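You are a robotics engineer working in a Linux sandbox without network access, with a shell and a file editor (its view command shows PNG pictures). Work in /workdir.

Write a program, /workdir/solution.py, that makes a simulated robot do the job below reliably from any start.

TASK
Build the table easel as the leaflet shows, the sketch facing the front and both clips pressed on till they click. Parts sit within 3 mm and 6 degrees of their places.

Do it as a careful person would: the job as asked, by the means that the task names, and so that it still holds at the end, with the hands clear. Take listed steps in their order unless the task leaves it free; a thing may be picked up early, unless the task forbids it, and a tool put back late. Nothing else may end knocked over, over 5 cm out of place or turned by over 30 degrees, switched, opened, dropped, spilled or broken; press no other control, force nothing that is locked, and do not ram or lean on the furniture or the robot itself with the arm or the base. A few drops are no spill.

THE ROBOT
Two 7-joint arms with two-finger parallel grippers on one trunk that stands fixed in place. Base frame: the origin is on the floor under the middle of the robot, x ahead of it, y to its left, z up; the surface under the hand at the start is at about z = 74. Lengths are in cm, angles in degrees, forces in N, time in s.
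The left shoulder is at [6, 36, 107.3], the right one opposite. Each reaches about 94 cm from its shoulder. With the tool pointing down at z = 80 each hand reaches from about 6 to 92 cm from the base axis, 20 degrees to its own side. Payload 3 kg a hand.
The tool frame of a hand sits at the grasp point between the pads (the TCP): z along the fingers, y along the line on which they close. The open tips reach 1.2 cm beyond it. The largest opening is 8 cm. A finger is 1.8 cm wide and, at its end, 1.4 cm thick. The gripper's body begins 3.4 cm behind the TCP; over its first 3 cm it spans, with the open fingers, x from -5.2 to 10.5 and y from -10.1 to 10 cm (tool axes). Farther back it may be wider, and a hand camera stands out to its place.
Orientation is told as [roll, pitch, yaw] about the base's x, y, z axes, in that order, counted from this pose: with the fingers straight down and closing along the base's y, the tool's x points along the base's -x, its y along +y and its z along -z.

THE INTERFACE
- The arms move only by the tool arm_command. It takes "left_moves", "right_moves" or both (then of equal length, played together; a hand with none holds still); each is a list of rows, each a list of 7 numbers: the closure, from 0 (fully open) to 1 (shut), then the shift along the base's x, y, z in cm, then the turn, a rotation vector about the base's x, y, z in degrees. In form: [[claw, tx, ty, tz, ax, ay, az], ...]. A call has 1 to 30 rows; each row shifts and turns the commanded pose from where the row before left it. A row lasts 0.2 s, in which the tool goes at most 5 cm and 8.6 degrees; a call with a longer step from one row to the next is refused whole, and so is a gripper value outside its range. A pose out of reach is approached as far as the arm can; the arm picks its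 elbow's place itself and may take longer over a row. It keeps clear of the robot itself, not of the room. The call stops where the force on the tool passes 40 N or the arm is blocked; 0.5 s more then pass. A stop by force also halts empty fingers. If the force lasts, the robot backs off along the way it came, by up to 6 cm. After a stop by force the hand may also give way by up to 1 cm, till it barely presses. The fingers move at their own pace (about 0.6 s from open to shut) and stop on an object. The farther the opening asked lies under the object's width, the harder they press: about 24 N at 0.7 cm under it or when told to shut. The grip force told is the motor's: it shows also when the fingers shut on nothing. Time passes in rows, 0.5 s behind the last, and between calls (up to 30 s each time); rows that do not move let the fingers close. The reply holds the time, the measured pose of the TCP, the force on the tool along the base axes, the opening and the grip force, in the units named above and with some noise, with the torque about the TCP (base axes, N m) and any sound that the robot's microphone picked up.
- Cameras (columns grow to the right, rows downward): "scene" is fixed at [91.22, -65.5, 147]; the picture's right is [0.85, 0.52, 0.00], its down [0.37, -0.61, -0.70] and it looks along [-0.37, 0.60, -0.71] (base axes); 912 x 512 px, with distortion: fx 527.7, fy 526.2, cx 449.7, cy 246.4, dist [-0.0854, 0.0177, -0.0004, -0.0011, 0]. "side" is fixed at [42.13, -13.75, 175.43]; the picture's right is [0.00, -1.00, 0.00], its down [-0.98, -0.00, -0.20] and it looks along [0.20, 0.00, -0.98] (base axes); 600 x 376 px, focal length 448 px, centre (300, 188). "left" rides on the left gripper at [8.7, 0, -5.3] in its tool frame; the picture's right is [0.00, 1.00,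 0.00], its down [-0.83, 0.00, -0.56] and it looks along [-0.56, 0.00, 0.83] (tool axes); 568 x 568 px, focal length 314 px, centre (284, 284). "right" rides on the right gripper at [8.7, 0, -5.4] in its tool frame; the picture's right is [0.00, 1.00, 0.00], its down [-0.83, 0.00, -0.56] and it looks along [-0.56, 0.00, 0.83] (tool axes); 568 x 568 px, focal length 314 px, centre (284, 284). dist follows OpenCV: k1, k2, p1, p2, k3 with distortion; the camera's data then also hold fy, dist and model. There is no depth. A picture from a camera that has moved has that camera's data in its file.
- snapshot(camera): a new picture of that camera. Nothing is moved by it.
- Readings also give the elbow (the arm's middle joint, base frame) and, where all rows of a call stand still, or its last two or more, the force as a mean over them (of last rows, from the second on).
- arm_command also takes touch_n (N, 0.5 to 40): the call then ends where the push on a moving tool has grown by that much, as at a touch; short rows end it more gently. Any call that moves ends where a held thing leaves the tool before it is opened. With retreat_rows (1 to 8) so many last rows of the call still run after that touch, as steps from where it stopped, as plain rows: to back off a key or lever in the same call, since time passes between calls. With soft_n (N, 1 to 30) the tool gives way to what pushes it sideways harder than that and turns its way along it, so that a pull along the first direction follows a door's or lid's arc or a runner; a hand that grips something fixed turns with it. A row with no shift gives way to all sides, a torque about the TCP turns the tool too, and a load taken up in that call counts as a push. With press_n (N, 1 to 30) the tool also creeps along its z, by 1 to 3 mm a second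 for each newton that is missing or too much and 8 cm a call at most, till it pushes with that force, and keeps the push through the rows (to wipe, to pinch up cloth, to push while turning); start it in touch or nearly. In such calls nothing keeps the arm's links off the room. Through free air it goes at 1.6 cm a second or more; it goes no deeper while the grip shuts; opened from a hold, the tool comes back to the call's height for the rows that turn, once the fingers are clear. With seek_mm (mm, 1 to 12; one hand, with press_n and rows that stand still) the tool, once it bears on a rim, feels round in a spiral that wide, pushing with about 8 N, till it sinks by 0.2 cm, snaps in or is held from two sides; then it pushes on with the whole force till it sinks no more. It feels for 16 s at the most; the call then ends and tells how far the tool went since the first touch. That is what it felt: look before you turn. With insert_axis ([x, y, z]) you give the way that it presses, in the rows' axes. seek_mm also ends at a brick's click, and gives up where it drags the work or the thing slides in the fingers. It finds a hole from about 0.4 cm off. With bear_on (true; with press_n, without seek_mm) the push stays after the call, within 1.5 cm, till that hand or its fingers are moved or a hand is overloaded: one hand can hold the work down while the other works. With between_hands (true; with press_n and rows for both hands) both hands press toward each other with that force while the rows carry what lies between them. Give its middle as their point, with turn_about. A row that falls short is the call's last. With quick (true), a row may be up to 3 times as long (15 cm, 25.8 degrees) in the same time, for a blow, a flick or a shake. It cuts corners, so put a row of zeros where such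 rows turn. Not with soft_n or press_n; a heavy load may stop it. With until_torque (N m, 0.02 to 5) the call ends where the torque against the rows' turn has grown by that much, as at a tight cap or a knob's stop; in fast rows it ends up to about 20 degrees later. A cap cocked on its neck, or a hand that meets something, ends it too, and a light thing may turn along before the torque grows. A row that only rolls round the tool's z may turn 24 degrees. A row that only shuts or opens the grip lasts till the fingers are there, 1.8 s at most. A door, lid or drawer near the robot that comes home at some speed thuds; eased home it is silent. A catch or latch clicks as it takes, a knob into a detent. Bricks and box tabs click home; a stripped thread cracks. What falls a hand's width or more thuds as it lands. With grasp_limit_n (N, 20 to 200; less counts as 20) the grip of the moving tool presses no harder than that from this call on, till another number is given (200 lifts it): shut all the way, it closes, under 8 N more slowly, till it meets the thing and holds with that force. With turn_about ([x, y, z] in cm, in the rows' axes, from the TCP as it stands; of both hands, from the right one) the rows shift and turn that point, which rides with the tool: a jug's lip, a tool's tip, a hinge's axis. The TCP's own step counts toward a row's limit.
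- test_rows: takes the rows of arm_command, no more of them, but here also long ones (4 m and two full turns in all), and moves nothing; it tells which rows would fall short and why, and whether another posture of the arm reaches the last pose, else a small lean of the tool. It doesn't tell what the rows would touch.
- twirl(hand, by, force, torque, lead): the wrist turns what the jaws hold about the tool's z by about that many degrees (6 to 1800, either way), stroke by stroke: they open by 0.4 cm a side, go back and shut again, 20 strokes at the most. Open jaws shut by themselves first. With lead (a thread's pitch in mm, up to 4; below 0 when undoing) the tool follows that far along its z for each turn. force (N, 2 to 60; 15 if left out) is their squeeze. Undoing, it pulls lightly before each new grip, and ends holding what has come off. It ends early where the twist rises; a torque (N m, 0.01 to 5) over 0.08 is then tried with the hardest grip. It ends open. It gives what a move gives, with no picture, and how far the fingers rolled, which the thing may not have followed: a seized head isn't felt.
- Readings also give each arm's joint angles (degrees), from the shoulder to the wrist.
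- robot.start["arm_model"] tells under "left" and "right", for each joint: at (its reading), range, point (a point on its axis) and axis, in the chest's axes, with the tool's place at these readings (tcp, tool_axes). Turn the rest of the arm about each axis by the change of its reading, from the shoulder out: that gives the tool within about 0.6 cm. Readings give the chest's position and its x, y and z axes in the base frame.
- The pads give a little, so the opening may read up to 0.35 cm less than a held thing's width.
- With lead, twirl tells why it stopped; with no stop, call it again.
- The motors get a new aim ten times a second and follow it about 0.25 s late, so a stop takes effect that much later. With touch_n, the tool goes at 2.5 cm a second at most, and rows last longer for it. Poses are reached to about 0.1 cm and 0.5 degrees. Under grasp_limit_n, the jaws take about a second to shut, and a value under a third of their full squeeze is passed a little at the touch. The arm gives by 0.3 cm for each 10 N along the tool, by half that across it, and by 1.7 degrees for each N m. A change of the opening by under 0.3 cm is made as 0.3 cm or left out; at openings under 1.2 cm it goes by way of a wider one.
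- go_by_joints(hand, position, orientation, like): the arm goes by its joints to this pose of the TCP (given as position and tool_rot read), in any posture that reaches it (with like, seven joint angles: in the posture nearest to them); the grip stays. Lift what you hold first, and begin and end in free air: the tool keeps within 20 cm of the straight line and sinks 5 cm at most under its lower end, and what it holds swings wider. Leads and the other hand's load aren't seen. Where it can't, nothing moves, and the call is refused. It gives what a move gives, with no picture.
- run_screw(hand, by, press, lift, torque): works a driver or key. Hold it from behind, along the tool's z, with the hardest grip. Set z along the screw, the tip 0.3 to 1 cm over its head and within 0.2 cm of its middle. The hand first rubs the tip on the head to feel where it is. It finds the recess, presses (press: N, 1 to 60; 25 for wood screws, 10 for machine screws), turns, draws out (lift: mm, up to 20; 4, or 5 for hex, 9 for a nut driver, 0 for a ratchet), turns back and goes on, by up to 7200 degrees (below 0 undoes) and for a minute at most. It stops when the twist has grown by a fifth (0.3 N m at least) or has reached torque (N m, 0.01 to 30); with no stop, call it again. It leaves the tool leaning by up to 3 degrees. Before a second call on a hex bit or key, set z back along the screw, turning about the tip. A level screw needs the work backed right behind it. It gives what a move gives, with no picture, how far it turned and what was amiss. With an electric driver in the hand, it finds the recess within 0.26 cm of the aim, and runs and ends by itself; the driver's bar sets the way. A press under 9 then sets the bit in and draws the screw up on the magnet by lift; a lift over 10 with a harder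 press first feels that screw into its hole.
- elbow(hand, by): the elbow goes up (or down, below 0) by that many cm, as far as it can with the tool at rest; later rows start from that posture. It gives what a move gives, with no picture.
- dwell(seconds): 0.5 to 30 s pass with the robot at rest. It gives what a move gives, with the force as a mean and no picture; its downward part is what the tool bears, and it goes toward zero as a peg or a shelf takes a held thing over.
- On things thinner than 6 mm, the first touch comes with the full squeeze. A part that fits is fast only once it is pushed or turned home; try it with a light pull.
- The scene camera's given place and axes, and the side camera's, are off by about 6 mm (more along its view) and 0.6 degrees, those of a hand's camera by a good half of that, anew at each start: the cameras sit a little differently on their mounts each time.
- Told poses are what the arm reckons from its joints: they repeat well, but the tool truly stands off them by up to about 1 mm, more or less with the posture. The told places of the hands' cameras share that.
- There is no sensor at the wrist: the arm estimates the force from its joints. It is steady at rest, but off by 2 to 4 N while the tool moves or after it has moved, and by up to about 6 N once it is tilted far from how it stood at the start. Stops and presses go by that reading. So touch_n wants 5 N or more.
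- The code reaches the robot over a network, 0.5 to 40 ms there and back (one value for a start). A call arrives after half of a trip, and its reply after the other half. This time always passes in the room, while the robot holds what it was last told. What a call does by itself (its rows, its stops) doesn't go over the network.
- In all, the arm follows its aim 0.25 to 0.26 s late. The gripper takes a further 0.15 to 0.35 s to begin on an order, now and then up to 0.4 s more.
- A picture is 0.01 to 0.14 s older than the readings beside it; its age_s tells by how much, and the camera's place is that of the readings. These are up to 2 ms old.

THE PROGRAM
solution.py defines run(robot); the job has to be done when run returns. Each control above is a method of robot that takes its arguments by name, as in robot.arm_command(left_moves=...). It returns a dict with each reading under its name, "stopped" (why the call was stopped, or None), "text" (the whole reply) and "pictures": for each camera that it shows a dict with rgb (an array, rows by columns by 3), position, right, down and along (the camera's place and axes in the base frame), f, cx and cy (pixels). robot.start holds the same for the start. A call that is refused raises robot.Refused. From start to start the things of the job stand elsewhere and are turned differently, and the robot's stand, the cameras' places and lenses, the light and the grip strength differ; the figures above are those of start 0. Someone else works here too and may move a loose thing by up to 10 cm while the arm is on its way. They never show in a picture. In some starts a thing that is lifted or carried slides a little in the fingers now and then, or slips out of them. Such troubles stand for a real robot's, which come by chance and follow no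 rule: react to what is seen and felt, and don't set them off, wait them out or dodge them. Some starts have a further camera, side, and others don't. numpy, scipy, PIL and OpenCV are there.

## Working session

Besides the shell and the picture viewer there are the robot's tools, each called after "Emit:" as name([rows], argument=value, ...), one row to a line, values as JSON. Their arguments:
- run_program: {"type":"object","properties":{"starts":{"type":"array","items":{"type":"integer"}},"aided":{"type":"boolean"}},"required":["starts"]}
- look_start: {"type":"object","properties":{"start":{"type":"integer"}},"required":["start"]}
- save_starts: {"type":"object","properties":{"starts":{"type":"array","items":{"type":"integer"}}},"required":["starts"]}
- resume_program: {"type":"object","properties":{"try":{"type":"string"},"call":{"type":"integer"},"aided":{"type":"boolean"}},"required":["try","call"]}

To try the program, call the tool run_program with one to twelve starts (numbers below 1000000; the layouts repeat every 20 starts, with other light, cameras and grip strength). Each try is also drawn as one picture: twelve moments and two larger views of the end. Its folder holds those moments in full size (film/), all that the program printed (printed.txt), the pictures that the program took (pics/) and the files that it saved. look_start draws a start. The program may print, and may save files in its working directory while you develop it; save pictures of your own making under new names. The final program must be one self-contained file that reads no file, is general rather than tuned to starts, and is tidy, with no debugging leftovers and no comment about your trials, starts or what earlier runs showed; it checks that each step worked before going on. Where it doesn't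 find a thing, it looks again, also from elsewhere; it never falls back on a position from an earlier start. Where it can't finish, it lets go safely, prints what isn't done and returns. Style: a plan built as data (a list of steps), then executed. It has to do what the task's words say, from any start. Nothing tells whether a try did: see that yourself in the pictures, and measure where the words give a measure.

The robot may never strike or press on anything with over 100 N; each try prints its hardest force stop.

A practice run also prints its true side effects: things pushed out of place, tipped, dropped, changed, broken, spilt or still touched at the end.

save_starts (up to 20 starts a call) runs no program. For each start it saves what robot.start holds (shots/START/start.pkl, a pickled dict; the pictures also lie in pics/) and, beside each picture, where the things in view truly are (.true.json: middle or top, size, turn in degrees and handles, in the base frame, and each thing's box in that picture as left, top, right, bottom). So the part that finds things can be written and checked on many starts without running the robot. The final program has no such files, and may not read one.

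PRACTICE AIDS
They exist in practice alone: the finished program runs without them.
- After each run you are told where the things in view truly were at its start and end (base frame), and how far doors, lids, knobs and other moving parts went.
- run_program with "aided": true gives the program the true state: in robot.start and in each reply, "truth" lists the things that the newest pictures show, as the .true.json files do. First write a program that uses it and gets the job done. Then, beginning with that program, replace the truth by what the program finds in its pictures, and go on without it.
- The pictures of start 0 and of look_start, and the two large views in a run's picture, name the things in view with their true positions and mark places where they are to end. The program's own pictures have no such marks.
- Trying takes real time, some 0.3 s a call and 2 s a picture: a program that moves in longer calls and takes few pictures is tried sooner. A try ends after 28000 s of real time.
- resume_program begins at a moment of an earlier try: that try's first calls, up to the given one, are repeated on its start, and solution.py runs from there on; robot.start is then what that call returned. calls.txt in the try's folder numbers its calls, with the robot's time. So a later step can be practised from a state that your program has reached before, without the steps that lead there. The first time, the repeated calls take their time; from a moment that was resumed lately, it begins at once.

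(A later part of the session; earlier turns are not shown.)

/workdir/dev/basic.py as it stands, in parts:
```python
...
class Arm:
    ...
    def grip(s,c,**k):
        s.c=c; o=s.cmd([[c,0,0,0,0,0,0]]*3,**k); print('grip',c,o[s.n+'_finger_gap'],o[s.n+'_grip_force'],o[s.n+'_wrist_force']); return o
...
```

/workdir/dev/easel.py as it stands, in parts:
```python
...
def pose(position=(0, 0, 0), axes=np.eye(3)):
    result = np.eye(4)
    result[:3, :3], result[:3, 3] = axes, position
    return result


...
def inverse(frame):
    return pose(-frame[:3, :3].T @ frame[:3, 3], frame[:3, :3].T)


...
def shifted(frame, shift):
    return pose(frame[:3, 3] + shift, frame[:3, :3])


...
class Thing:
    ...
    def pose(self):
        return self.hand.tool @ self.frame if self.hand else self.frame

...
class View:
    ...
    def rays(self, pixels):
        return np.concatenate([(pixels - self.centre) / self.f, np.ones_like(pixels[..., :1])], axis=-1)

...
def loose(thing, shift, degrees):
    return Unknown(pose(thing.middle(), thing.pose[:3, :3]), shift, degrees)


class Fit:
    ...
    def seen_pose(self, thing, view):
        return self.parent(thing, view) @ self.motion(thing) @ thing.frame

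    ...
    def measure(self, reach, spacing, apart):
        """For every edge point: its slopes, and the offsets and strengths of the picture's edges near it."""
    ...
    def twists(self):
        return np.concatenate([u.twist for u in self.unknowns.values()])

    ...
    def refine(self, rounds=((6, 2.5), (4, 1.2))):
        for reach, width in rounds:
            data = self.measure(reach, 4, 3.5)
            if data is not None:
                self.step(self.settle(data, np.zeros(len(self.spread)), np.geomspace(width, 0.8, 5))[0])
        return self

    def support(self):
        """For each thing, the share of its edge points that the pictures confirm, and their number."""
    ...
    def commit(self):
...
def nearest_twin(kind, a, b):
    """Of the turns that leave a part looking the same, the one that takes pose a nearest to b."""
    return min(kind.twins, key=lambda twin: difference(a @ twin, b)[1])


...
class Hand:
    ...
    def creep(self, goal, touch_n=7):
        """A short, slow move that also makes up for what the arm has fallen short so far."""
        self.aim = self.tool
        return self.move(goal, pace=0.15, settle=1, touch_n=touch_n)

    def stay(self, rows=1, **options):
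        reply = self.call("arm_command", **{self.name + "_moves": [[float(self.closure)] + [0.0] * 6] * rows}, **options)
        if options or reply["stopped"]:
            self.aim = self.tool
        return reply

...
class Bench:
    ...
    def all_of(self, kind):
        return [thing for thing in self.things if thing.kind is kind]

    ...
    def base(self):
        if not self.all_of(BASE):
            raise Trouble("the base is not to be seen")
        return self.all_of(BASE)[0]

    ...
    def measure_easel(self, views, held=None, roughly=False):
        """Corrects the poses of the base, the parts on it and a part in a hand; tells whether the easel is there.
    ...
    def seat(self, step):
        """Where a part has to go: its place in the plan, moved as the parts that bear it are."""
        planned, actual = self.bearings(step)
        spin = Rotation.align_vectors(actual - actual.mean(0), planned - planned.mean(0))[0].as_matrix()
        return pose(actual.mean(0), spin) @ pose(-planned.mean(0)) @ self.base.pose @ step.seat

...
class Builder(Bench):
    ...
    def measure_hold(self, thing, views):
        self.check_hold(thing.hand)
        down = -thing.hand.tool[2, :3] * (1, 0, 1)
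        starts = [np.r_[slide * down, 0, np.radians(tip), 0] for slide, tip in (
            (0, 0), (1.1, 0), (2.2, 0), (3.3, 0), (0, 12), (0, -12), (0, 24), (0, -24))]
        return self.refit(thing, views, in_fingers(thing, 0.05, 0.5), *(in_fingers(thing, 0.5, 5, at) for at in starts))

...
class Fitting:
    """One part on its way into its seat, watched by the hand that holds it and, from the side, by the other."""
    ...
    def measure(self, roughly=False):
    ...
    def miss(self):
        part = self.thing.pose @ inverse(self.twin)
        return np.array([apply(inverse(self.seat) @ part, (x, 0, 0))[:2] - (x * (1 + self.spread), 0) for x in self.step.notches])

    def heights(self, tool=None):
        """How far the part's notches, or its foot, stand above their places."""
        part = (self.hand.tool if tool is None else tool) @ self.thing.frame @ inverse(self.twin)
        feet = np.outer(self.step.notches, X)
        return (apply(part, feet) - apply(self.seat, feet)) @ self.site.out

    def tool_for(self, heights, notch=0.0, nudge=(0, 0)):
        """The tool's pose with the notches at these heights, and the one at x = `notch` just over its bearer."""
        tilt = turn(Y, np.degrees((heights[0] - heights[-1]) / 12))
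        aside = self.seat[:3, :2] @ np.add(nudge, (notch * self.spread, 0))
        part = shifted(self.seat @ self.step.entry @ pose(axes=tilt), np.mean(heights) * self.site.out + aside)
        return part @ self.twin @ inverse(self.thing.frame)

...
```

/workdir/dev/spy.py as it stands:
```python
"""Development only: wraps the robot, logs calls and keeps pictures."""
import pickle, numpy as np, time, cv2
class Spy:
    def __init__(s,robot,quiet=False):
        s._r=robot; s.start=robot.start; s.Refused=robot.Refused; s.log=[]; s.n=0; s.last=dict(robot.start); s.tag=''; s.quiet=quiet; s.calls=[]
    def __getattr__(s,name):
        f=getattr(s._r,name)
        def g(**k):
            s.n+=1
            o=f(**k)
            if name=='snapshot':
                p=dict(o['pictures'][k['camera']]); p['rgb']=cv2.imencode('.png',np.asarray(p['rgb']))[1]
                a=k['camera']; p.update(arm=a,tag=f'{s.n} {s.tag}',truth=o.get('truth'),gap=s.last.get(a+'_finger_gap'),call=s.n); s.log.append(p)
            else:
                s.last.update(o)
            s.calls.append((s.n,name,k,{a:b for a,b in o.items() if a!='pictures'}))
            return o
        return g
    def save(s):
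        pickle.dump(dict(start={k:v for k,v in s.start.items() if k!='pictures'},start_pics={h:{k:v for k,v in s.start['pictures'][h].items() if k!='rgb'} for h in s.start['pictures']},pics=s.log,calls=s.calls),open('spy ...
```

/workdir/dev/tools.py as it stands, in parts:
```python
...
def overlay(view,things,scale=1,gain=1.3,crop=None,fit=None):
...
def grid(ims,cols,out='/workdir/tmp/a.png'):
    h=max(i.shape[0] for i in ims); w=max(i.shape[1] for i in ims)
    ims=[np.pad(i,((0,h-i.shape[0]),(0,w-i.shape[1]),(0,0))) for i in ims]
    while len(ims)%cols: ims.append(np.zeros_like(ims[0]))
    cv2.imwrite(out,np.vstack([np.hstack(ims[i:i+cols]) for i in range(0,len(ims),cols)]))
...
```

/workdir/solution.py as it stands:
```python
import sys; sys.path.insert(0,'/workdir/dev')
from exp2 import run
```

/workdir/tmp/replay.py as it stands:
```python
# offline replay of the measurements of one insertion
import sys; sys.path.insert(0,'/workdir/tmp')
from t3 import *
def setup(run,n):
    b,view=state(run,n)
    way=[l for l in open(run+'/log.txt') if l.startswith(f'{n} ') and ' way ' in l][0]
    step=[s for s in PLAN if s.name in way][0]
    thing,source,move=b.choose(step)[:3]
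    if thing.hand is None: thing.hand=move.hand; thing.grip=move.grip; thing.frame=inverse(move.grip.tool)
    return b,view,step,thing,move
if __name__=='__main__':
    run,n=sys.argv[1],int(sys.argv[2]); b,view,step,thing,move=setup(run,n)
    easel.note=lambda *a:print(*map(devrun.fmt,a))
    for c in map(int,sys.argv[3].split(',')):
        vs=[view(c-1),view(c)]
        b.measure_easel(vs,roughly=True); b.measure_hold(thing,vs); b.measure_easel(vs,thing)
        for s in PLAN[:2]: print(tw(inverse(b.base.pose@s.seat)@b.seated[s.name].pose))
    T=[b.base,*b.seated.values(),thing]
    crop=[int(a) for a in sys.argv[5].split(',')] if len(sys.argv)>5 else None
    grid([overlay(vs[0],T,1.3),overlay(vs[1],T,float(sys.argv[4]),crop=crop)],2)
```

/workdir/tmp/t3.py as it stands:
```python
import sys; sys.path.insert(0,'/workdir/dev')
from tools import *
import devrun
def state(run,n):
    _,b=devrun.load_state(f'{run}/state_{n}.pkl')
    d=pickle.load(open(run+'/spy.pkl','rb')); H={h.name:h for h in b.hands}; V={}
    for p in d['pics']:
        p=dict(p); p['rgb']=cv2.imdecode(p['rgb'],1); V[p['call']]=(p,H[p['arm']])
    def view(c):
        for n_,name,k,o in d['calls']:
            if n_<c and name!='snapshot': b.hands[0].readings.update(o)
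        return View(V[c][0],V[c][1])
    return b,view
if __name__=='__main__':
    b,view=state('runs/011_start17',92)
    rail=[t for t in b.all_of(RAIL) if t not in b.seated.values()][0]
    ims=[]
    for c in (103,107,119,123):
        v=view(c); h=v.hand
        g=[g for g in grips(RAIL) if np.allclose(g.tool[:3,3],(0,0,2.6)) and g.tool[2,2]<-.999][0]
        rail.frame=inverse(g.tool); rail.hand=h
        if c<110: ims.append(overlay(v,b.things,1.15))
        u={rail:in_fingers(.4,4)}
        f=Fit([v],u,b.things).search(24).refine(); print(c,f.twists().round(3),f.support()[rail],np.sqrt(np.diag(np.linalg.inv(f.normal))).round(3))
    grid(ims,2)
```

View /workdir/tmp/a.png

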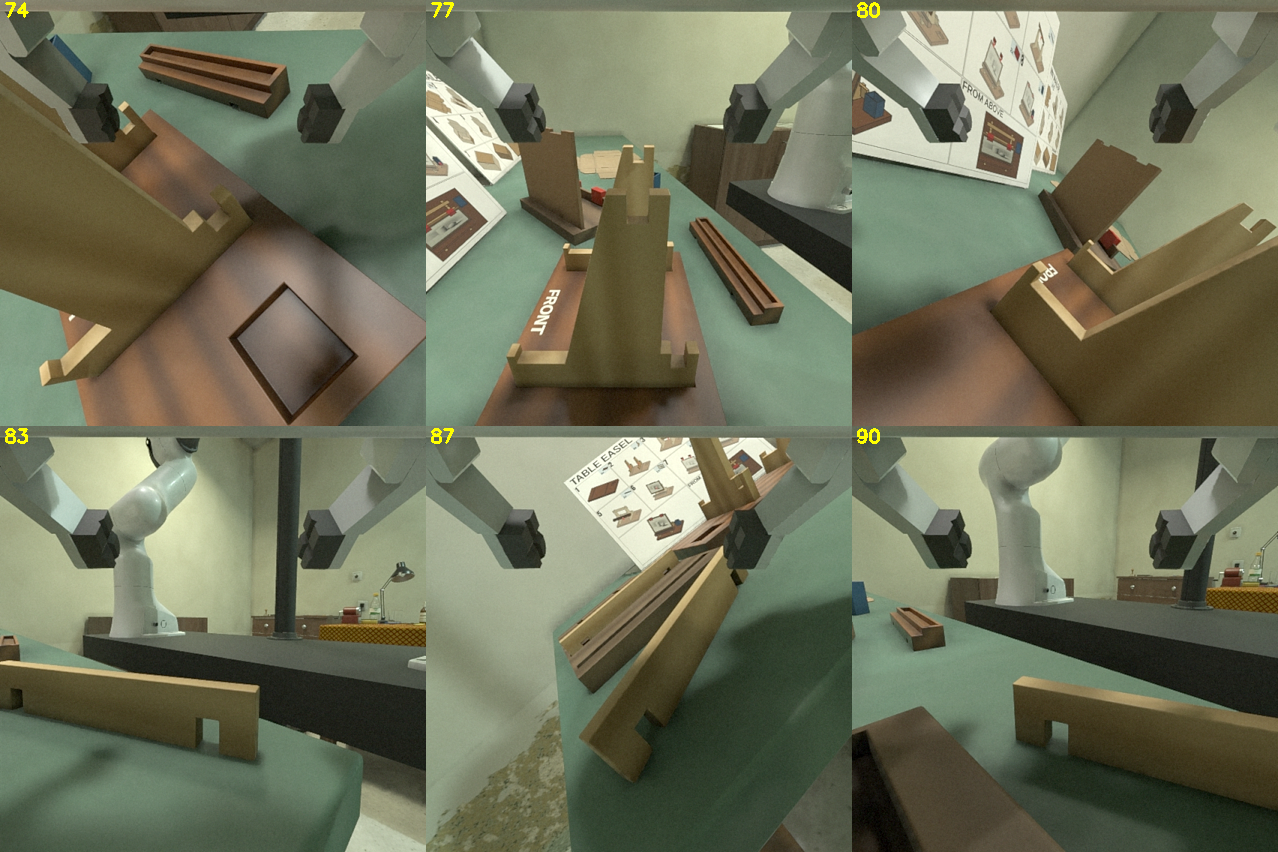

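```bash
cd /workdir; cp runs/021_start13/state_71.pkl runs/024_start13/state_71.pkl; cat > tmp/t7.py <<'E'
import sys; sys.path.insert(0,'/workdir/tmp')
from t3 import *
b,view=state('runs/024_start13',71)
side=b.seated['right side']; rail=[t for t in b.all_of(RAIL) if t.pose[2,3]<74.3][0]
def resid(v,t):
    f=Fit([v],{t:loose(t,0.3,1)},b.things).refine(((9,3.5),(5,2),(4,1.2))); print(f.twists().round(3),f.support()[t]); f.commit()
    f.measure(6,3,3.5); r=[r for r in f.rows if r['thing'] is t][0]
    k=r['strengths'].argmax(1); off=r['offsets'][np.arange(len(k)),k]; st=r['strengths'].max(1)
    fr=f.seen_pose(t,v)
    ins=[np.isfinite(t.kind.solid.hit(inverse(fr)[:3,3],v.rays(r['pixels']+s*r['normals'])@fr[:3,:3])) for s in(-2,2)]
    for e in np.unique(r['edges']):
        m=(r['edges']==e)&(st>0.3)
        if m.sum()>=3:
            out=ins[0][m].mean()-ins[1][m].mean()
            print('  ',t.kind.edges[e].round(2).tolist(),m.sum(),'cm %.3f'%np.median(off[m]/r['scale'][m]*(np.sign(out) if abs(out)>.5 else 1)),'sil' if abs(out)>.5 else '')
v=view(77); resid(v,side); a=overlay(v,[side],4,crop=(200,40,370,340))
v=view(74); resid(v,side); c=overlay(v,[side],5,crop=(210,220,350,350))
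grid([a,c],2)
E
python3 tmp/t7.py
```

```text
[ 0.057 -0.104 -0.029 -0.005 -0.002  0.002] (np.float64(0.9090909090909091), 264)
   [[-0.45, -5.5, 3.6], [-0.45, -5.5, 4.3]] 3 cm -0.008 sil
   [[0.45, -6.0, 0.0], [0.45, -6.0, 4.3]] 11 cm -0.028 sil
   [[-0.45, -6.0, 4.3], [-0.45, -5.5, 4.3]] 3 cm -0.012 sil
   [[0.45, -6.0, 4.3], [0.45, -5.5, 4.3]] 3 cm 0.004 
   [[-0.45, -6.0, 4.3], [0.45, -6.0, 4.3]] 6 cm -0.011 sil
   [[-0.45, -5.5, 4.3], [0.45, -5.5, 4.3]] 6 cm -0.029 
   [[-0.45, -5.5, 3.6], [-0.45, -2.35, 3.6]] 20 cm -0.018 sil
   [[0.45, -5.5, 3.6], [0.45, -2.35, 3.6]] 21 cm -0.005 
   [[-0.45, -5.5, 3.6], [0.45, -5.5, 3.6]] 6 cm 0.297 
   [[0.45, -2.35, 3.6], [0.45, 0.79, 15.0]] 60 cm 0.009 sil
   [[0.45, 3.6, 4.6], [0.45, 3.6, 15.0]] 54 cm 0.002 sil
   [[-0.45, 1.7, 13.6], [-0.45, 2.7, 13.6]] 7 cm -0.017 sil
   [[0.45, 1.7, 13.6], [0.45, 2.7, 13.6]] 3 cm 0.002 
   [[-0.45, 0.78, 15.0], [-0.45, 1.7, 15.0]] 3 cm 0.000 sil
   [[-0.45, 2.7, 15.0], [-0.45, 3.6, 15.0]] 8 cm 0.008 sil
   [[0.45, 0.78, 15.0], [0.45, 1.7, 15.0]] 9 cm -0.002 
   [[0.45, 2.7, 15.0], [0.45, 3.6, 15.0]] 9 cm -0.003 
   [[-0.45, 3.6, 15.0], [0.45, 3.6, 15.0]] 3 cm 0.025 sil
   [[0.45, 4.3, 3.2], [0.45, 4.3, 4.6]] 6 cm -0.014 
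   [[-0.45, 3.6, 4.6], [-0.45, 4.3, 4.6]] 4 cm 0.004 sil
   [[0.45, 3.6, 4.6], [0.45, 4.3, 4.6]] 3 cm 0.001 
   [[0.45, 5.3, 4.6], [0.45, 6.0, 4.6]] 4 cm 0.003 
   [[-0.45, 4.3, 4.6], [0.45, 4.3, 4.6]] 5 cm -0.013 sil
   [[0.45, 4.3, 3.2], [0.45, 5.3, 3.2]] 5 cm -0.020 
   [[0.45, 6.0, 0.0], [0.45, 6.0, 4.6]] 14 cm -0.011 sil
   [[-0.45, 6.0, 4.6], [0.45, 6.0, 4.6]] 3 cm 0.015 sil
[-0.035  0.069  0.067  0.002  0.004 -0.003] (np.float64(0.9651162790697675), 258)
   [[-0.45, -5.5, 3.6], [-0.45, -5.5, 4.3]] 6 cm -0.023 sil
   [[0.45, -6.0, 0.0], [0.45, -6.0, 4.3]] 21 cm -0.020 sil
   [[0.45, -5.5, 3.6], [0.45, -5.5, 4.3]] 6 cm 0.027 
   [[-0.45, -6.0, 4.3], [-0.45, -5.5, 4.3]] 4 cm -0.007 sil
   [[0.45, -6.0, 4.3], [0.45, -5.5, 4.3]] 4 cm -0.000 
   [[-0.45, -6.0, 4.3], [0.45, -6.0, 4.3]] 8 cm 0.006 sil
   [[-0.45, -5.5, 4.3], [0.45, -5.5, 4.3]] 8 cm -0.016 
   [[-0.45, -5.5, 3.6], [-0.45, -2.35, 3.6]] 22 cm -0.011 sil
   [[0.45, -5.5, 3.6], [0.45, -2.35, 3.6]] 29 cm -0.001 
   [[-0.45, -5.5, 3.6], [0.45, -5.5, 3.6]] 8 cm 0.026 
   [[-0.45, 3.6, 4.6], [-0.45, 3.6, 15.0]] 42 cm -0.003 sil
   [[0.45, -2.35, 3.6], [0.45, 0.79, 15.0]] 29 cm 0.003 sil
   [[0.45, 3.6, 4.6], [0.45, 3.6, 15.0]] 35 cm 0.004 
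   [[-0.45, 3.6, 4.6], [-0.45, 4.3, 4.6]] 6 cm -0.004 sil
   [[-0.45, 5.3, 4.6], [-0.45, 6.0, 4.6]] 3 cm -0.010 sil
   [[0.45, 3.6, 4.6], [0.45, 4.3, 4.6]] 7 cm -0.004 
   [[0.45, 5.3, 4.6], [0.45, 6.0, 4.6]] 7 cm -0.011 
   [[-0.45, 3.6, 4.6], [0.45, 3.6, 4.6]] 3 cm 0.002 
   [[-0.45, 4.3, 3.2], [-0.45, 5.3, 3.2]] 6 cm -0.002 sil
   [[0.45, 4.3, 3.2], [0.45, 5.3, 3.2]] 9 cm -0.006 
   [[0.45, 6.0, 0.0], [0.45, 6.0, 4.6]] 14 cm 0.001 sil
   [[-0.45, 6.0, 4.6], [0.45, 6.0, 4.6]] 5 cm -0.002 sil
```

View /workdir/tmp/a.png

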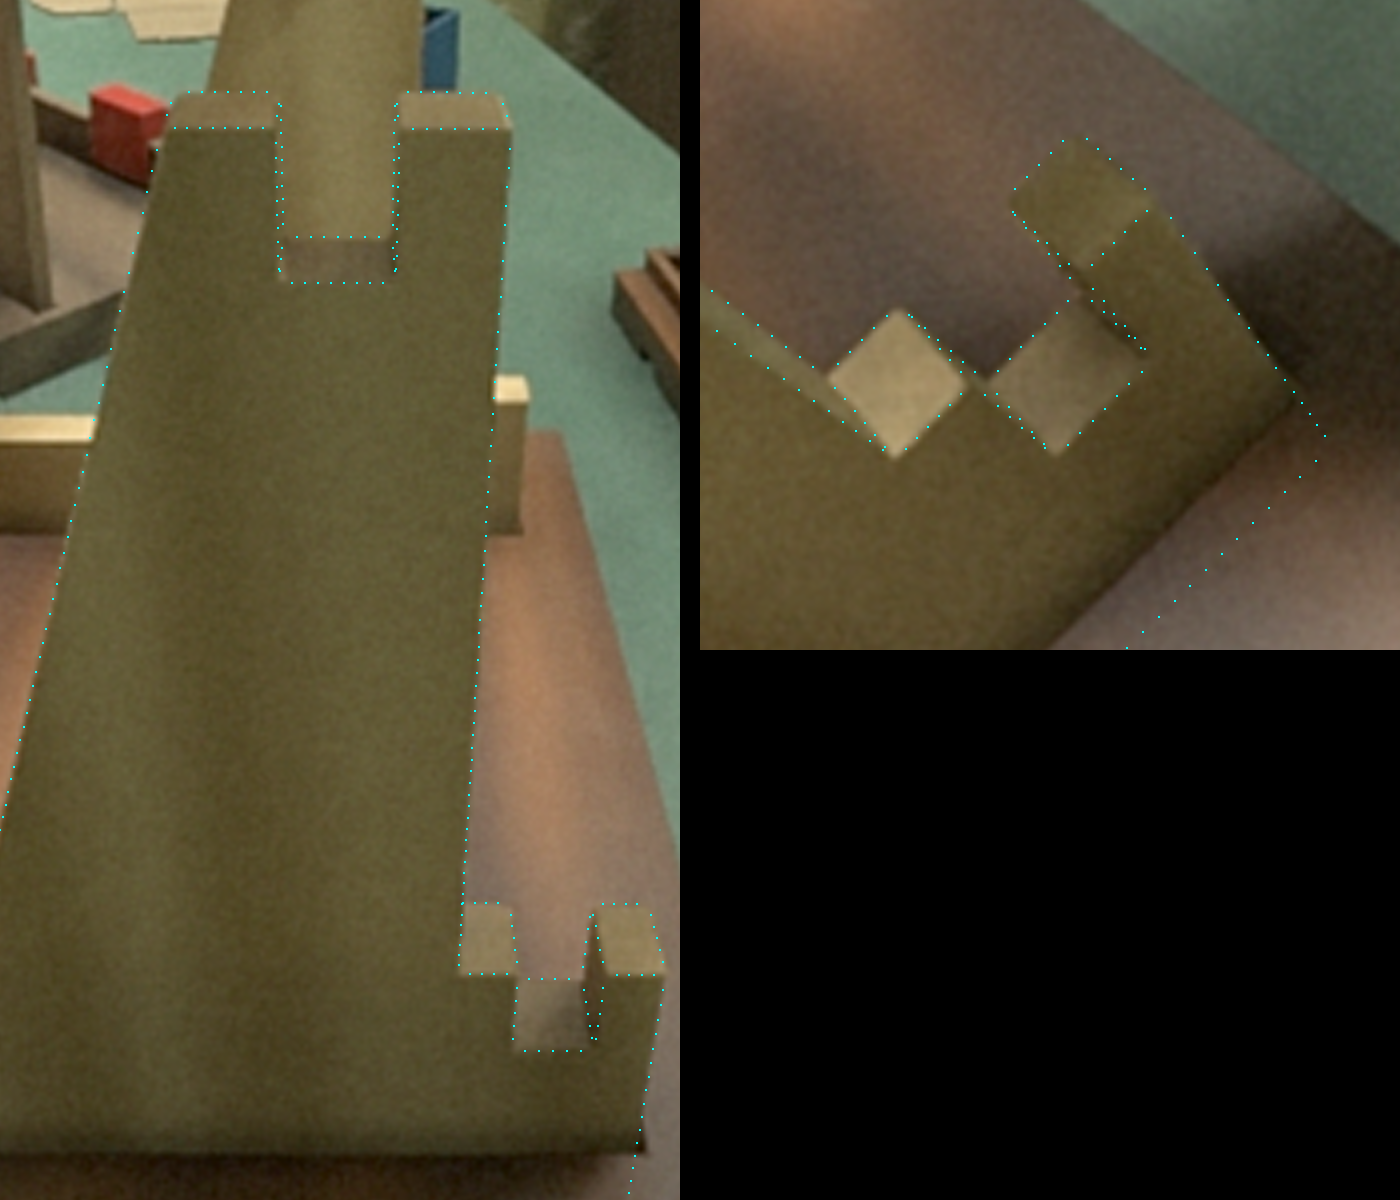

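```bash
cd /workdir; cat dev/exp1.py; cat runs/023_start13/log.txt | cut -c1-200 | head -70
```

```text
import devrun, easel, numpy as np
from easel import *
def feed(self):
    note=easel.note; hand=self.hand
    self.measure()
    for first in (0,1):
        notch=(-6,6)[first]
        def at(h,n):
            hs=np.full(2,h+0.8); hs[first]=h
            return self.tool_for(hs,notch,n)
        for n in [(0,0),(.05,0),(-.05,0),(0,.06),(0,-.06),(.1,0),(-.1,0),(0,.12),(0,-.12),(0,0)]:
            hand.move(at(3.6,n),pace=0.5,touch_n=15)
            hand.creep(at(3.2,n)); self.measure()
            a=hand.creep(at(2.5,n)); b=hand.creep(at(1.9,n)); self.measure(); hand.creep(at(1.6,n)); m=self.miss()
            t=hand.creep(at(1.1,n)); f=hand.force; h=self.heights(); m2=self.miss(); self.measure()
            note('EXP',first,n,a,b,t,'before',m[first],m[1-first],'after',m2[first],h,f,'seen',self.heights(),self.miss()[first])
    raise devrun.Done
easel.Fitting.feed=feed
def run(robot): devrun.run(robot,state='/workdir/runs/021_start13/state_71.pkl',most=1)
71 115s ==== low rail
71 115s way low rail right [-0.6 0 1.8] 0.9 0.13 [46.86 -9.91 76.67] None
74 128s relocate rail 0.99 0.98 140 [-0.13 0.09 0.02] [-0.04 0.02 0.09]
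77 131s relocate rail 0.99 0.99 131 [0.02 -0.03 0.1] [-0.21 -0.08 0.02]
79 133s gripped 0.88 30.2 [-0.8 0.2 0.8]
83 138s measure si 0.92/155 si 0.97/65 ba 0.86/243
83 138s measure si 0.97/145 si 0.97/65 ba 0.87/243 ra 0.83/119
83 138s at [18.57 18.47] [[0.04 -0.11] [0.02 -0.03]] 0.02
85 147s watcher [2.03 37.57 16.44] 45.53
87 147s measure si 0.95/213 si 0.89/103 ba 0.76/423 [0 0.05 -0.07]
87 147s measure si 0.95/213 si 0.89/103 ba 0.76/423 ra 0.96/190 [0.01 -0.02 -0.03]
87 147s at [18.57 18.51] [[0.09 -0.02] [0.09 -0.06]] 0
91 154s measure si 0.82/163 si 0.91/33 ba 0.70/294 ra 0.94/159 [0.02 0.06 -0.01]
91 154s at [3.55 3.53] [[-0.06 0.1] [-0.04 0.06]] -0.02
95 156s measure si 0.86/138 si 0.81/31 ba 0.72/264 ra 0.92/162 [0.01 0.06 -0.02]
95 156s at [3.19 3.97] [[0.03 -0.08] [0.04 -0.08]] -0.03
99 160s measure si 0.76/133 si 0.82/33 ba 0.69/291 ra 0.94/161 [0 0.06 -0.07]
99 160s at [1.9 2.68] [[0 -0.02] [-0.11 0.03]] 0.08
103 163s measure si 0.78/134 si 0.74/31 ba 0.65/308 ra 0.93/158 [-0.01 0.06 -0.06]
103 163s at [1.54 2.62] [[0.08 0] [0 -0.03]] 0.03
103 163s EXP 0 (0 0) False False True before [0.12 0.01] [0.01 0] after [0.05 0] [1.63 2.41] [-0.6 -0.5 0.7] seen [1.54 2.62] [0.08 0]
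107 166s measure si 0.72/147 si 0.76/34 ba 0.71/262 ra 0.96/158 [0 0.05 -0.02]
107 166s at [3.17 4.01] [[-0.01 0.12] [0 0.07]] -0.04
111 169s measure si 0.80/137 si 0.79/28 ba 0.74/239 ra 0.93/157 [0 0.06 -0.03]
111 169s at [1.94 2.72] [[0.02 -0.04] [0.03 -0.02]] -0.03
115 172s refit rail 0.88 (0.96 162) [0 0 0.05] [-0.12 1.83 0.02]
115 172s measure si 0.77/136 si 0.83/48 ba 0.62/239 ra 0.94/161 [0.01 0.07 -0.04]
115 172s at [1.5 1.82] [[0.01 0.03] [-0.01 0.08]] 0.01
115 172s EXP 0 (0.05 0) False False False before [0.08 0] [0.08 0.01] after [0.06 0.01] [1.34 2.04] [0.2 0.2 5.7] seen [1.5 1.82] [0.01 0.03]
119 175s measure si 0.88/135 si 0.83/36 ba 0.69/304 ra 0.93/164 [-0.01 0.06 -0.06]
119 175s at [3.19 4.04] [[-0.06 -0.03] [-0.11 -0.1]] 0.02
123 179s measure si 0.82/131 si 0.81/31 ba 0.65/275 ra 0.98/163 [0 0.05 -0.07]
123 179s at [1.92 2.77] [[0 -0.06] [-0.12 -0.02]] 0.09
127 182s measure si 0.76/132 si 0.68/28 ba 0.65/272 ra 0.94/161 [0.01 0.05 -0.06]
127 182s at [1.62 2.68] [[0.07 0.01] [-0.09 0.03]] 0.11
127 182s EXP 0 (-0.05 0) False False True before [0.04 -0.02] [-0.08 0.02] after [0.03 -0.02] [1.73 2.52] [-0.2 -0.9 2.7] seen [1.62 2.68] [0.07 0.01]
131 185s measure si 0.80/143 si 0.84/32 ba 0.73/259 ra 0.91/161 [0.01 0.06 -0.03]
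131 185s at [3.13 3.95] [[-0.01 0] [-0.04 -0.03]] 0
135 188s measure si 0.78/135 si 0.83/30 ba 0.73/209 ra 0.89/161 [0 0.06 -0.06]
135 188s at [1.97 2.72] [[0.01 -0.09] [-0.04 -0.03]] 0.03
139 191s refit rail 0.84 (0.94 164) [0.01 0 0.04] [-0.04 2.11 0.07]
139 191s measure si 0.77/146 si 0.96/49 ba 0.74/270 ra 0.96/164 [0 0.06 -0.07]
139 191s at [1.5 1.77] [[-0.05 0.08] [-0.11 0.03]] 0.05
139 191s EXP 0 (0 0.06) False False False before [0.04 0.08] [-0.01 0.14] after [-0.09 0.08] [1.31 2.02] [-1.6 0.9 5.8] seen [1.5 1.77] [-0.05 0.08]
143 194s measure si 0.93/130 si 0.69/32 ba 0.68/300 ra 0.92/169 [0.01 0.05 -0.07]
143 194s at [3.21 4.01] [[-0.11 -0.04] [-0.2 -0.02]] 0.06
147 198s measure si 0.79/131 si 0.72/32 ba 0.66/270 ra 0.93/166 [0 0.05 -0.07]
147 198s at [2 2.8] [[0.03 0] [-0.07 -0.09]] 0.07
151 201s measure si 0.85/130 si 0.86/43 ba 0.69/262 ra 0.96/164 [0 0.04 -0.08]
151 201s at [1.14 1.91] [[-0.06 -0.12] [-0.12 -0.02]] 0.04
151 201s EXP 0 (0 -0.06) False False False before [0.04 -0.09] [-0.06 -0.08] after [-0.04 -0.09] [1.15 1.95] [1.1 -0.1 0.4] seen [1.14 1.91] [-0.06 -0.12]
155 204s measure si 0.89/139 si 0.83/35 ba 0.69/299 ra 0.91/166 [0 0.04 -0.06]
155 204s at [3.21 4] [[0.12 0.07] [0.04 0.06]] 0.06
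159 208s refit rail 0.46 (0.88 219) [0.04 -0.01 -0.02] [0 6.83 -0.01]
159 208s measure si 0.71/128 si 0.94/32 ba 0.67/267 ra 0.91/220 [0.01 0.05 -0.04]
159 208s at [2.45 1.84] [[-0.04 -0.03] [-0.15 -0.01]] 0.09
163 211s measure si 0.79/117 si 0.71/28 ba 0.60/265 ra 0.89/218 [0 0.06 -0.04]
163 211s at [1.47 2.32] [[0.06 0.01] [-0.1 -0.1]] 0.13
163 211s EXP 0 (0.1 0) False False True before [0.15 -0.04] [0.04 -0.04] after [0.07 -0.05] [1.6 2.35] [-1.3 -1.1 1.9] seen [1.47 2.32] [0.06 0.01]
167 214s measure si 0.96/114 si 0.68/31 ba 0.56/324 ra 0.85/223 [0 0.07 -0.03]
167 214s at [3.14 3.97] [[-0.22 -0.02] [-0.26 0.03]] 0.01
171 217s measure si 0.97/114 si 0.67/30 ba 0.55/317 ra 0.85/223 [0 0.07 -0.02]
171 217s at [2.85 3.63] [[-0.12 -0.09] [-0.16 -0.05]] 0.01
175 220s measure si 0.98/114 si 0.69/29 ba 0.57/310 ra 0.87/223 [0.01 0.06 -0.04]
175 220s at [2.84 3.57] [[-0.16 -0.1] [-0.19 -0.06]] 0
175 220s EXP 0 (-0.1 0) True True True before [-0.19 -0.07] [-0.22 -0.03] after [-0.15 -0.07] [2.85 3.6] [-1 1 2.2] seen [2.84 3.57] [-0.16 -0.1]
179 223s measure si 0.95/123 si 0.82/34 ba 0.64/284 ra 0.83/218 [0.01 0.06 -0.04]
179 223s at [3.2 4.05] [[0.04 0.06] [0.02 0.1]] 0
183 226s measure si 0.94/120 si 0.73/30 ba 0.66/266 ra 0.81/223 [0.01 0.06 -0.04]
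183 226s at [2.82 3.65] [[-0.02 0.04] [-0.06 0.08]] 0.01
```

```bash
cd /workdir; cp runs/021_start13/state_71.pkl runs/023_start13/; cat > tmp/t8.py <<'E'
import sys; sys.path.insert(0,'/workdir/tmp')
from replay import *
b,view,step,thing,move=setup('runs/023_start13',71)
easel.note=lambda *a:print(*map(devrun.fmt,a))
for c in (87,91,95,99,103):
    vs=[view(c-1),view(c)]
    b.measure_easel(vs,roughly=c==87); b.measure_hold(thing,vs); b.measure_easel(vs,thing)
    print(tw(inverse(b.seat(step))@thing.pose@nearest_twin(RAIL,thing.pose,b.seat(step))), tw(thing.frame@thing.grip.tool))
    for s in PLAN[:2]: print('  ',tw(inverse(b.base.pose@s.seat)@b.seated[s.name].pose))
T=b.things
grid([overlay(vs[0],T,2,crop=(120,0,450,568)),overlay(vs[1],T,4,crop=(190,130,380,400))],2)
E
python3 tmp/t8.py
```

```text
measure si 0.92/222 si 0.89/103 ba 0.76/423 [0 0.05 -0.07]
measure si 0.95/213 si 0.88/103 ba 0.76/423 ra 0.96/190 [0.01 -0.02 -0.03]
[ 0.098 -0.036 18.539 -0.049  0.309 -0.191] [ 0.039 -0.105 -0.05  -0.273  0.491 -0.018]
   [-0.023 -0.026 -0.011  0.097 -0.043 -0.1  ]
   [-0.013 -0.025  0.029  0.058  0.01   0.081]
measure si 0.81/165 si 0.91/32 ba 0.70/294 [0.03 0.07 -0.01]
measure si 0.83/162 si 0.88/33 ba 0.71/294 ra 0.94/158 [0.01 -0.02 0]
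[-0.051  0.082  3.54  -0.136  0.117 -0.151] [ 0.042 -0.108 -0.054 -0.211  0.665  0.052]
   [-0.012 -0.052  0.028  0.098  0.507  0.005]
   [-0.001 -0.003 -0.     0.005 -0.064  0.02 ]
measure si 0.87/138 si 0.81/31 ba 0.72/261 [0.01 0.08 -0.02]
measure si 0.83/138 si 0.81/32 ba 0.72/261 ra 0.92/162 [0 -0.02 -0.01]
[ 0.042 -0.083  3.58   0.206 -3.671  0.013] [ 0.04  -0.107 -0.037 -0.238  0.714  0.025]
   [-0.    -0.022  0.02   0.103  0.763 -0.164]
   [ 0.01   0.001 -0.     0.001  0.101 -0.017]
measure si 0.76/133 si 0.82/33 ba 0.69/293 [0.01 0.06 -0.07]
measure si 0.75/133 si 0.81/31 ba 0.69/293 ra 0.94/161 [-0.01 0 -0.04]
[-0.053  0.008  2.295 -0.199 -3.691  0.276] [ 0.035 -0.108 -0.019 -0.244  0.745  0.03 ]
   [-0.049 -0.029  0.027 -0.074 -0.522  0.168]
   [ 0.002 -0.041 -0.     0.163 -0.201 -0.05 ]
measure si 0.78/133 si 0.72/32 ba 0.65/309 [0 0.06 -0.06]
measure si 0.79/134 si 0.71/31 ba 0.66/308 ra 0.93/155 [-0.01 -0.01 -0.03]
[ 0.043 -0.009  2.082 -0.231 -5.124 -0.082] [ 0.034 -0.107 -0.051 -0.265 -0.611 -0.022]
   [-0.035 -0.029  0.039 -0.056  0.067  0.068]
   [-0.004 -0.001 -0.     0.001 -0.072  0.013]
```

View /workdir/tmp/a.png

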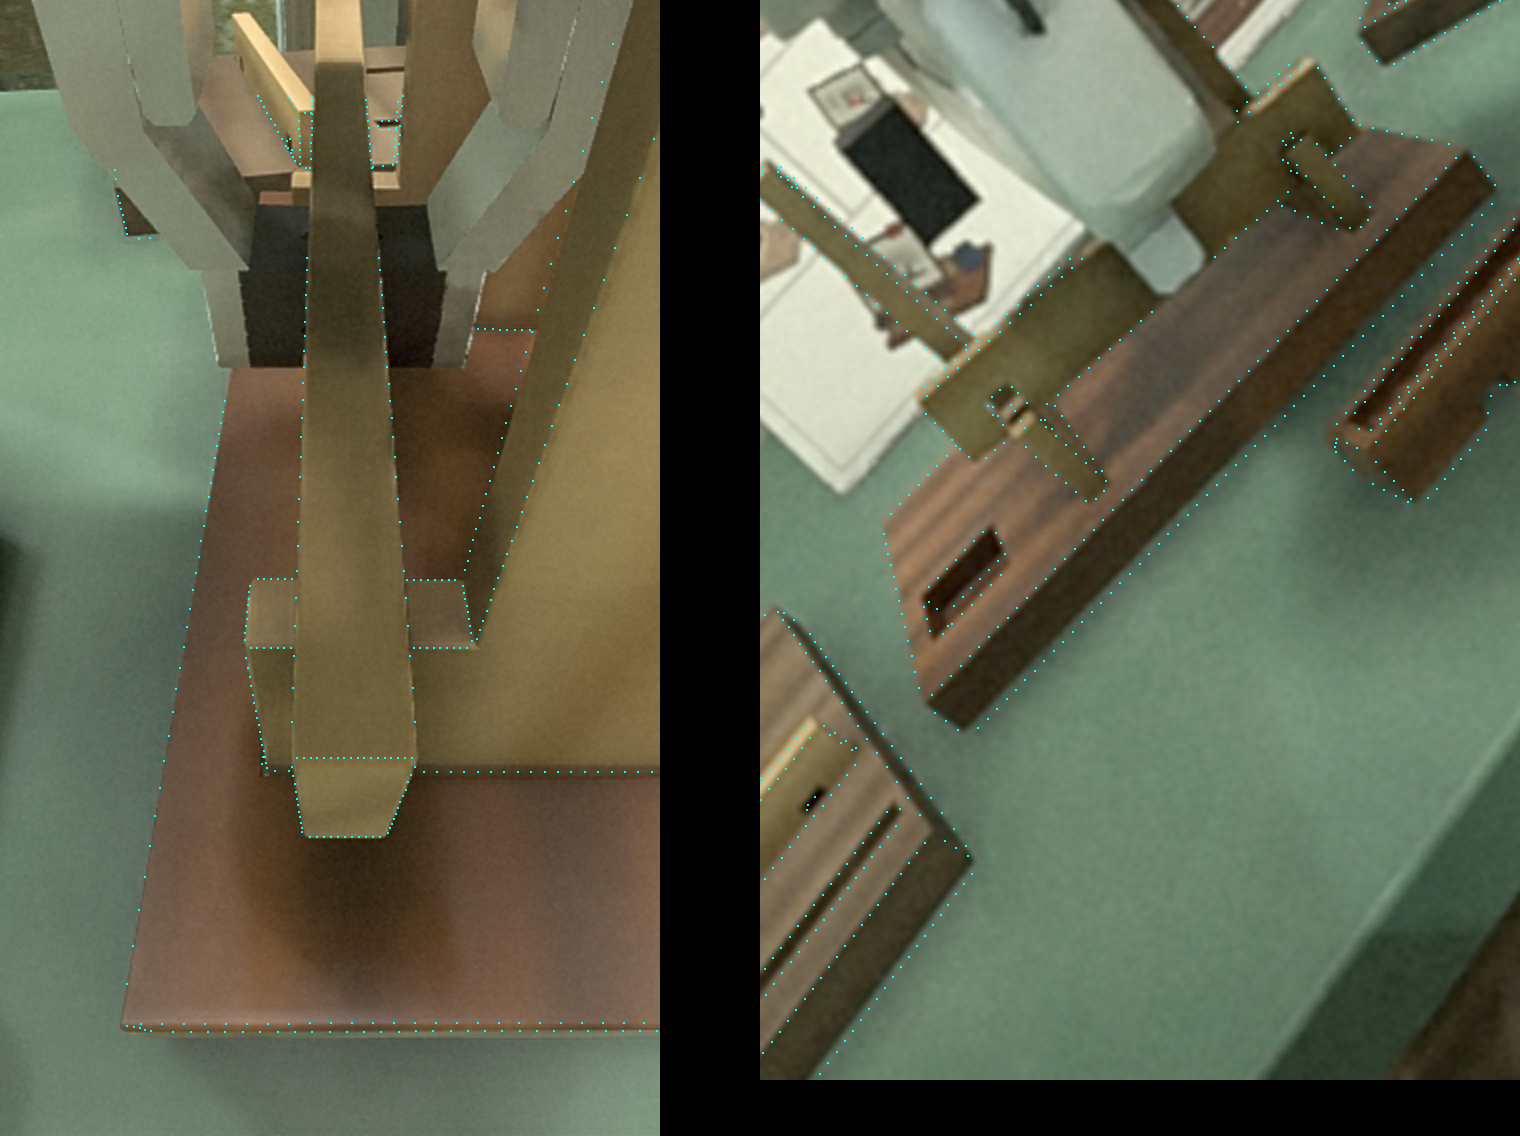

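```bash
cd /workdir; cat > dev/exp3.py <<'E'
import devrun, easel, numpy as np
from easel import *
def feed(self):
    note=easel.note; hand=self.hand
    self.measure()
    for n in [(0,0.05),(.15,0.1),(-.2,-.25),(0.1,-.3),(-.2,.15),(0,0)]:
        at=lambda h,n:self.tool_for(np.full(2,h),0,n)
        hand.move(at(3.6,(0,0)),pace=0.4,touch_n=15)
        self.measure(); hand.creep(at(3.2,n)); self.measure(); m=self.miss()
        for k in range(2):
            r=hand.stay(10,press_n=10,seek_mm=4,insert_axis=[0.,0.,-1.])
            self.measure()
            note('EXP',n,m,'->',self.heights(),self.miss(),hand.force,r['stopped'],[l for l in r['text'].split('\n') if not l.startswith(('left','right','chest'))])
            if self.heights().max()<0.3: break
        hand.move(shifted(hand.tool,Z*(3.2-self.heights().min())),pace=0.4,touch_n=15)
    raise devrun.Done
easel.Fitting.feed=feed
def run(robot): devrun.run(robot,state='/workdir/runs/021_start13/state_71.pkl',most=1)
E
echo "import sys; sys.path.insert(0,'/workdir/dev')
from exp3 import run" > solution.py; ls runs | tail -12; grep -c . runs/021_*/log.txt
```

```text
019_start17
019_start2
020_start1
021_start0
021_start13
021_start17
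021_start2
021_start5
021_start8
022_start13
023_start13
024_start13
runs/021_start0/log.txt:169
runs/021_start13/log.txt:179
runs/021_start17/log.txt:100
runs/021_start2/log.txt:245
runs/021_start5/log.txt:447
runs/021_start8/log.txt:234
```

Emit:
resume_program(try="021_start13", call=71)

```text
start 13: the program ran to its end; ended at 255 s after 89 calls; force stops 0; side effects: ez rail1 is still touched; picture: runs/025_start13/film.png
truly, at the start (base frame, cm): easel base middle [52.0, -8.5, 75.0], turned 78.0 degrees; easel side middle [59.1, 19.8, 82.1], turned -88.0 degrees; easel side middle [59.4, 11.8, 82.1], turned -88.0 degrees; cross rail middle [49.3, 15.5, 76.2], turned -88.0 degrees; cross rail middle [35.7, 16.6, 75.4], turned 114.0 degrees; pencil ledge middle [36.7, -17.5, 75.1], turned -95.0 degrees; drawing board middle [59.6, -35.2, 82.2], turned -57.0 degrees; stump cup middle [40.5, -41.2, 77.0], turned 50.0 degrees; board clip middle [51.4, -35.8, 77.9], turned -57.0 degrees; board clip middle [55.8, -42.5, 77.9], turned -57.0 degrees; slotted rack middle [54.3, 15.7, 74.9], turned -88.0 degrees; board holder middle [56.3, -37.4, 76.0], turned -57.0 degrees; eraser pack middle [62.0, -57.0, 74.9], turned -83.0 degrees; brown mailer left inner wall middle [44.6, -61.6, 74.1], turned to 0.0 degrees (shut 90.0, open 0.0); easel leaflet middle [80.9, -20.0, 87.3], turned -98.0 degrees; brown mailer left wall top middle [44.6, -64.5, 74.1], turned to 0.0 degrees (shut 90.0, open 0.0)
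truly, at the end (base frame, cm): easel base middle [51.7, -9.1, 75.0], turned 80.0 degrees; easel side middle [52.3, -5.7, 82.3], turned 80.0 degrees; easel side middle [50.1, -18.0, 82.3], turned 80.0 degrees; cross rail middle [49.3, 15.5, 76.2], turned -88.0 degrees; cross rail middle [46.6, -10.8, 81.3], turned 80.0 degrees; pencil ledge middle [36.7, -17.5, 75.1], turned -95.0 degrees; drawing board middle [59.6, -35.2, 82.2], turned -57.0 degrees; stump cup middle [40.5, -41.2, 77.0], turned 50.0 degrees; board clip middle [51.4, -35.8, 77.9], turned -57.0 degrees; board clip middle [55.8, -42.5, 77.9], turned -57.0 degrees; board holder middle [56.3, -37.4, 76.0], turned -57.0 degrees; slotted rack middle [54.3, 15.7, 74.9], turned -88.0 degrees; easel leaflet middle [80.9, -20.0, 87.3], turned -98.0 degrees
truly, parts that move: brown mailer left inner wall turns from 90 (shut) to 0 (open) degrees: 0 at the start, 0 to 0 on the way, 0 at the end; brown mailer left wall top turns from 90 (shut) to 0 (open) degrees: 0 at the start, 0 to 0 on the way, 0 at the end
```

```bash
cd /workdir; grep -E "EXP|Trace|Error|real" runs/025_start13/log.txt | cut -c1-420
```

```text
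100 162s EXP (0 0.05) [[-0.01 0.04] [-0.02 0.05]] -> [0.09 -0.01] [[-0.03 -0.15] [-0.02 -0.14]] [-0.3 -0.1 1.7] stopped in row 10 (right hand): it sank and bears again, or is held from two sides; the commanded pose is now the measured one (t: 162.2 the right tool went since the first touch: [0.06, -0.15, -1.4] stopped in row 10 (right hand): it sank and bears again, or is held from two sides; the commanded pose is no
110 171s EXP (0.15 0.1) [[0.07 0.03] [0.07 0.06]] -> [2.79 0.72] [[0.12 0.07] [-0.02 -0.09]] [1.5 2.1 2.3] stopped in row 10 (right hand): it sank and bears again, or is held from two sides; the commanded pose is now the measured one (t: 171.2 the right tool went since the first touch: [0.04, 0.2, -0.99] stopped in row 10 (right hand): it sank and bears again, or is held from two sides; the commanded pose is now the 
113 178s EXP (0.15 0.1) [[0.07 0.03] [0.07 0.06]] -> [1.42 -0.01] [[0.16 -0.13] [-0.06 -0.08]] [-0.5 1.3 3.1] stopped in row 10 (right hand): it sank and bears again, or is held from two sides; the commanded pose is now the measured one (t: 177.6 the right tool went since the first touch: [0.09, -0.12, -1.06] stopped in row 10 (right hand): it sank and bears again, or is held from two sides; the commanded pose is now
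123 202s EXP (-0.2 -0.25) [[-0.11 -0.14] [-0.31 -0.17]] -> [0.17 0.03] [[-0.25 -0.22] [-0.14 -0.13]] [1.5 0.2 1.5] stopped in row 10 (right hand): it sank and bears again, or is held from two sides; the commanded pose is now the measured one (t: 201.8 the right tool went since the first touch: [-0.05, -0.24, -1.36] stopped in row 10 (right hand): it sank and bears again, or is held from two sides; the commanded pose 
133 215s EXP (0.1 -0.3) [[0.12 -0.2] [0.14 -0.22]] -> [0.27 -0.03] [[-0.2 -0.4] [-0.11 -0.15]] [1.1 1.8 1.6] stopped in row 10 (right hand): it sank and bears again, or is held from two sides; the commanded pose is now the measured one (t: 215.2 the right tool went since the first touch: [0.09, -0.35, -1.35] stopped in row 10 (right hand): it sank and bears again, or is held from two sides; the commanded pose is now 
143 224s EXP (-0.2 0.15) [[-0.35 0.27] [-0.14 0.1]] -> [1.7 1.38] [[-0.17 0.23] [-0.15 0.08]] [-1.1 1.1 2.6] stopped in row 10 (right hand): it sank and bears again, or is held from two sides; the commanded pose is now the measured one (t: 223.7 the right tool went since the first touch: [0.01, 0.14, -1.26] stopped in row 10 (right hand): it sank and bears again, or is held from two sides; the commanded pose is now t
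146 241s EXP (-0.2 0.15) [[-0.35 0.27] [-0.14 0.1]] -> [1.42 1.4] [[-0.41 0.01] [-0.25 -0.5]] [0 0.5 10.8] None (t: 241.2 the right tool went since the first touch: [0.09, -0.44, -0.06])
156 249s EXP (0 0) [[-0.07 0.09] [0.13 0.11]] -> [1.52 2.78] [[0.1 -0.01] [0.06 -0.02]] [-0.4 0.8 2.8] stopped in row 10 (right hand): it sank and bears again, or is held from two sides; the commanded pose is now the measured one (t: 249.1 the right tool went since the first touch: [0.01, -0.08, -0.53] stopped in row 10 (right hand): it sank and bears again, or is held from two sides; the commanded pose is now the me
159 254s EXP (0 0) [[-0.07 0.09] [0.13 0.11]] -> [1.46 1.3] [[0.1 -0.12] [-0.15 -0.1]] [-0.1 0.5 0.9] stopped in row 10 (right hand): it sank and bears again, or is held from two sides; the commanded pose is now the measured one (t: 253.6 the right tool went since the first touch: [0.08, 0.03, -0.71] stopped in row 10 (right hand): it sank and bears again, or is held from two sides; the commanded pose is now the meas
160 256s real 294.38
```

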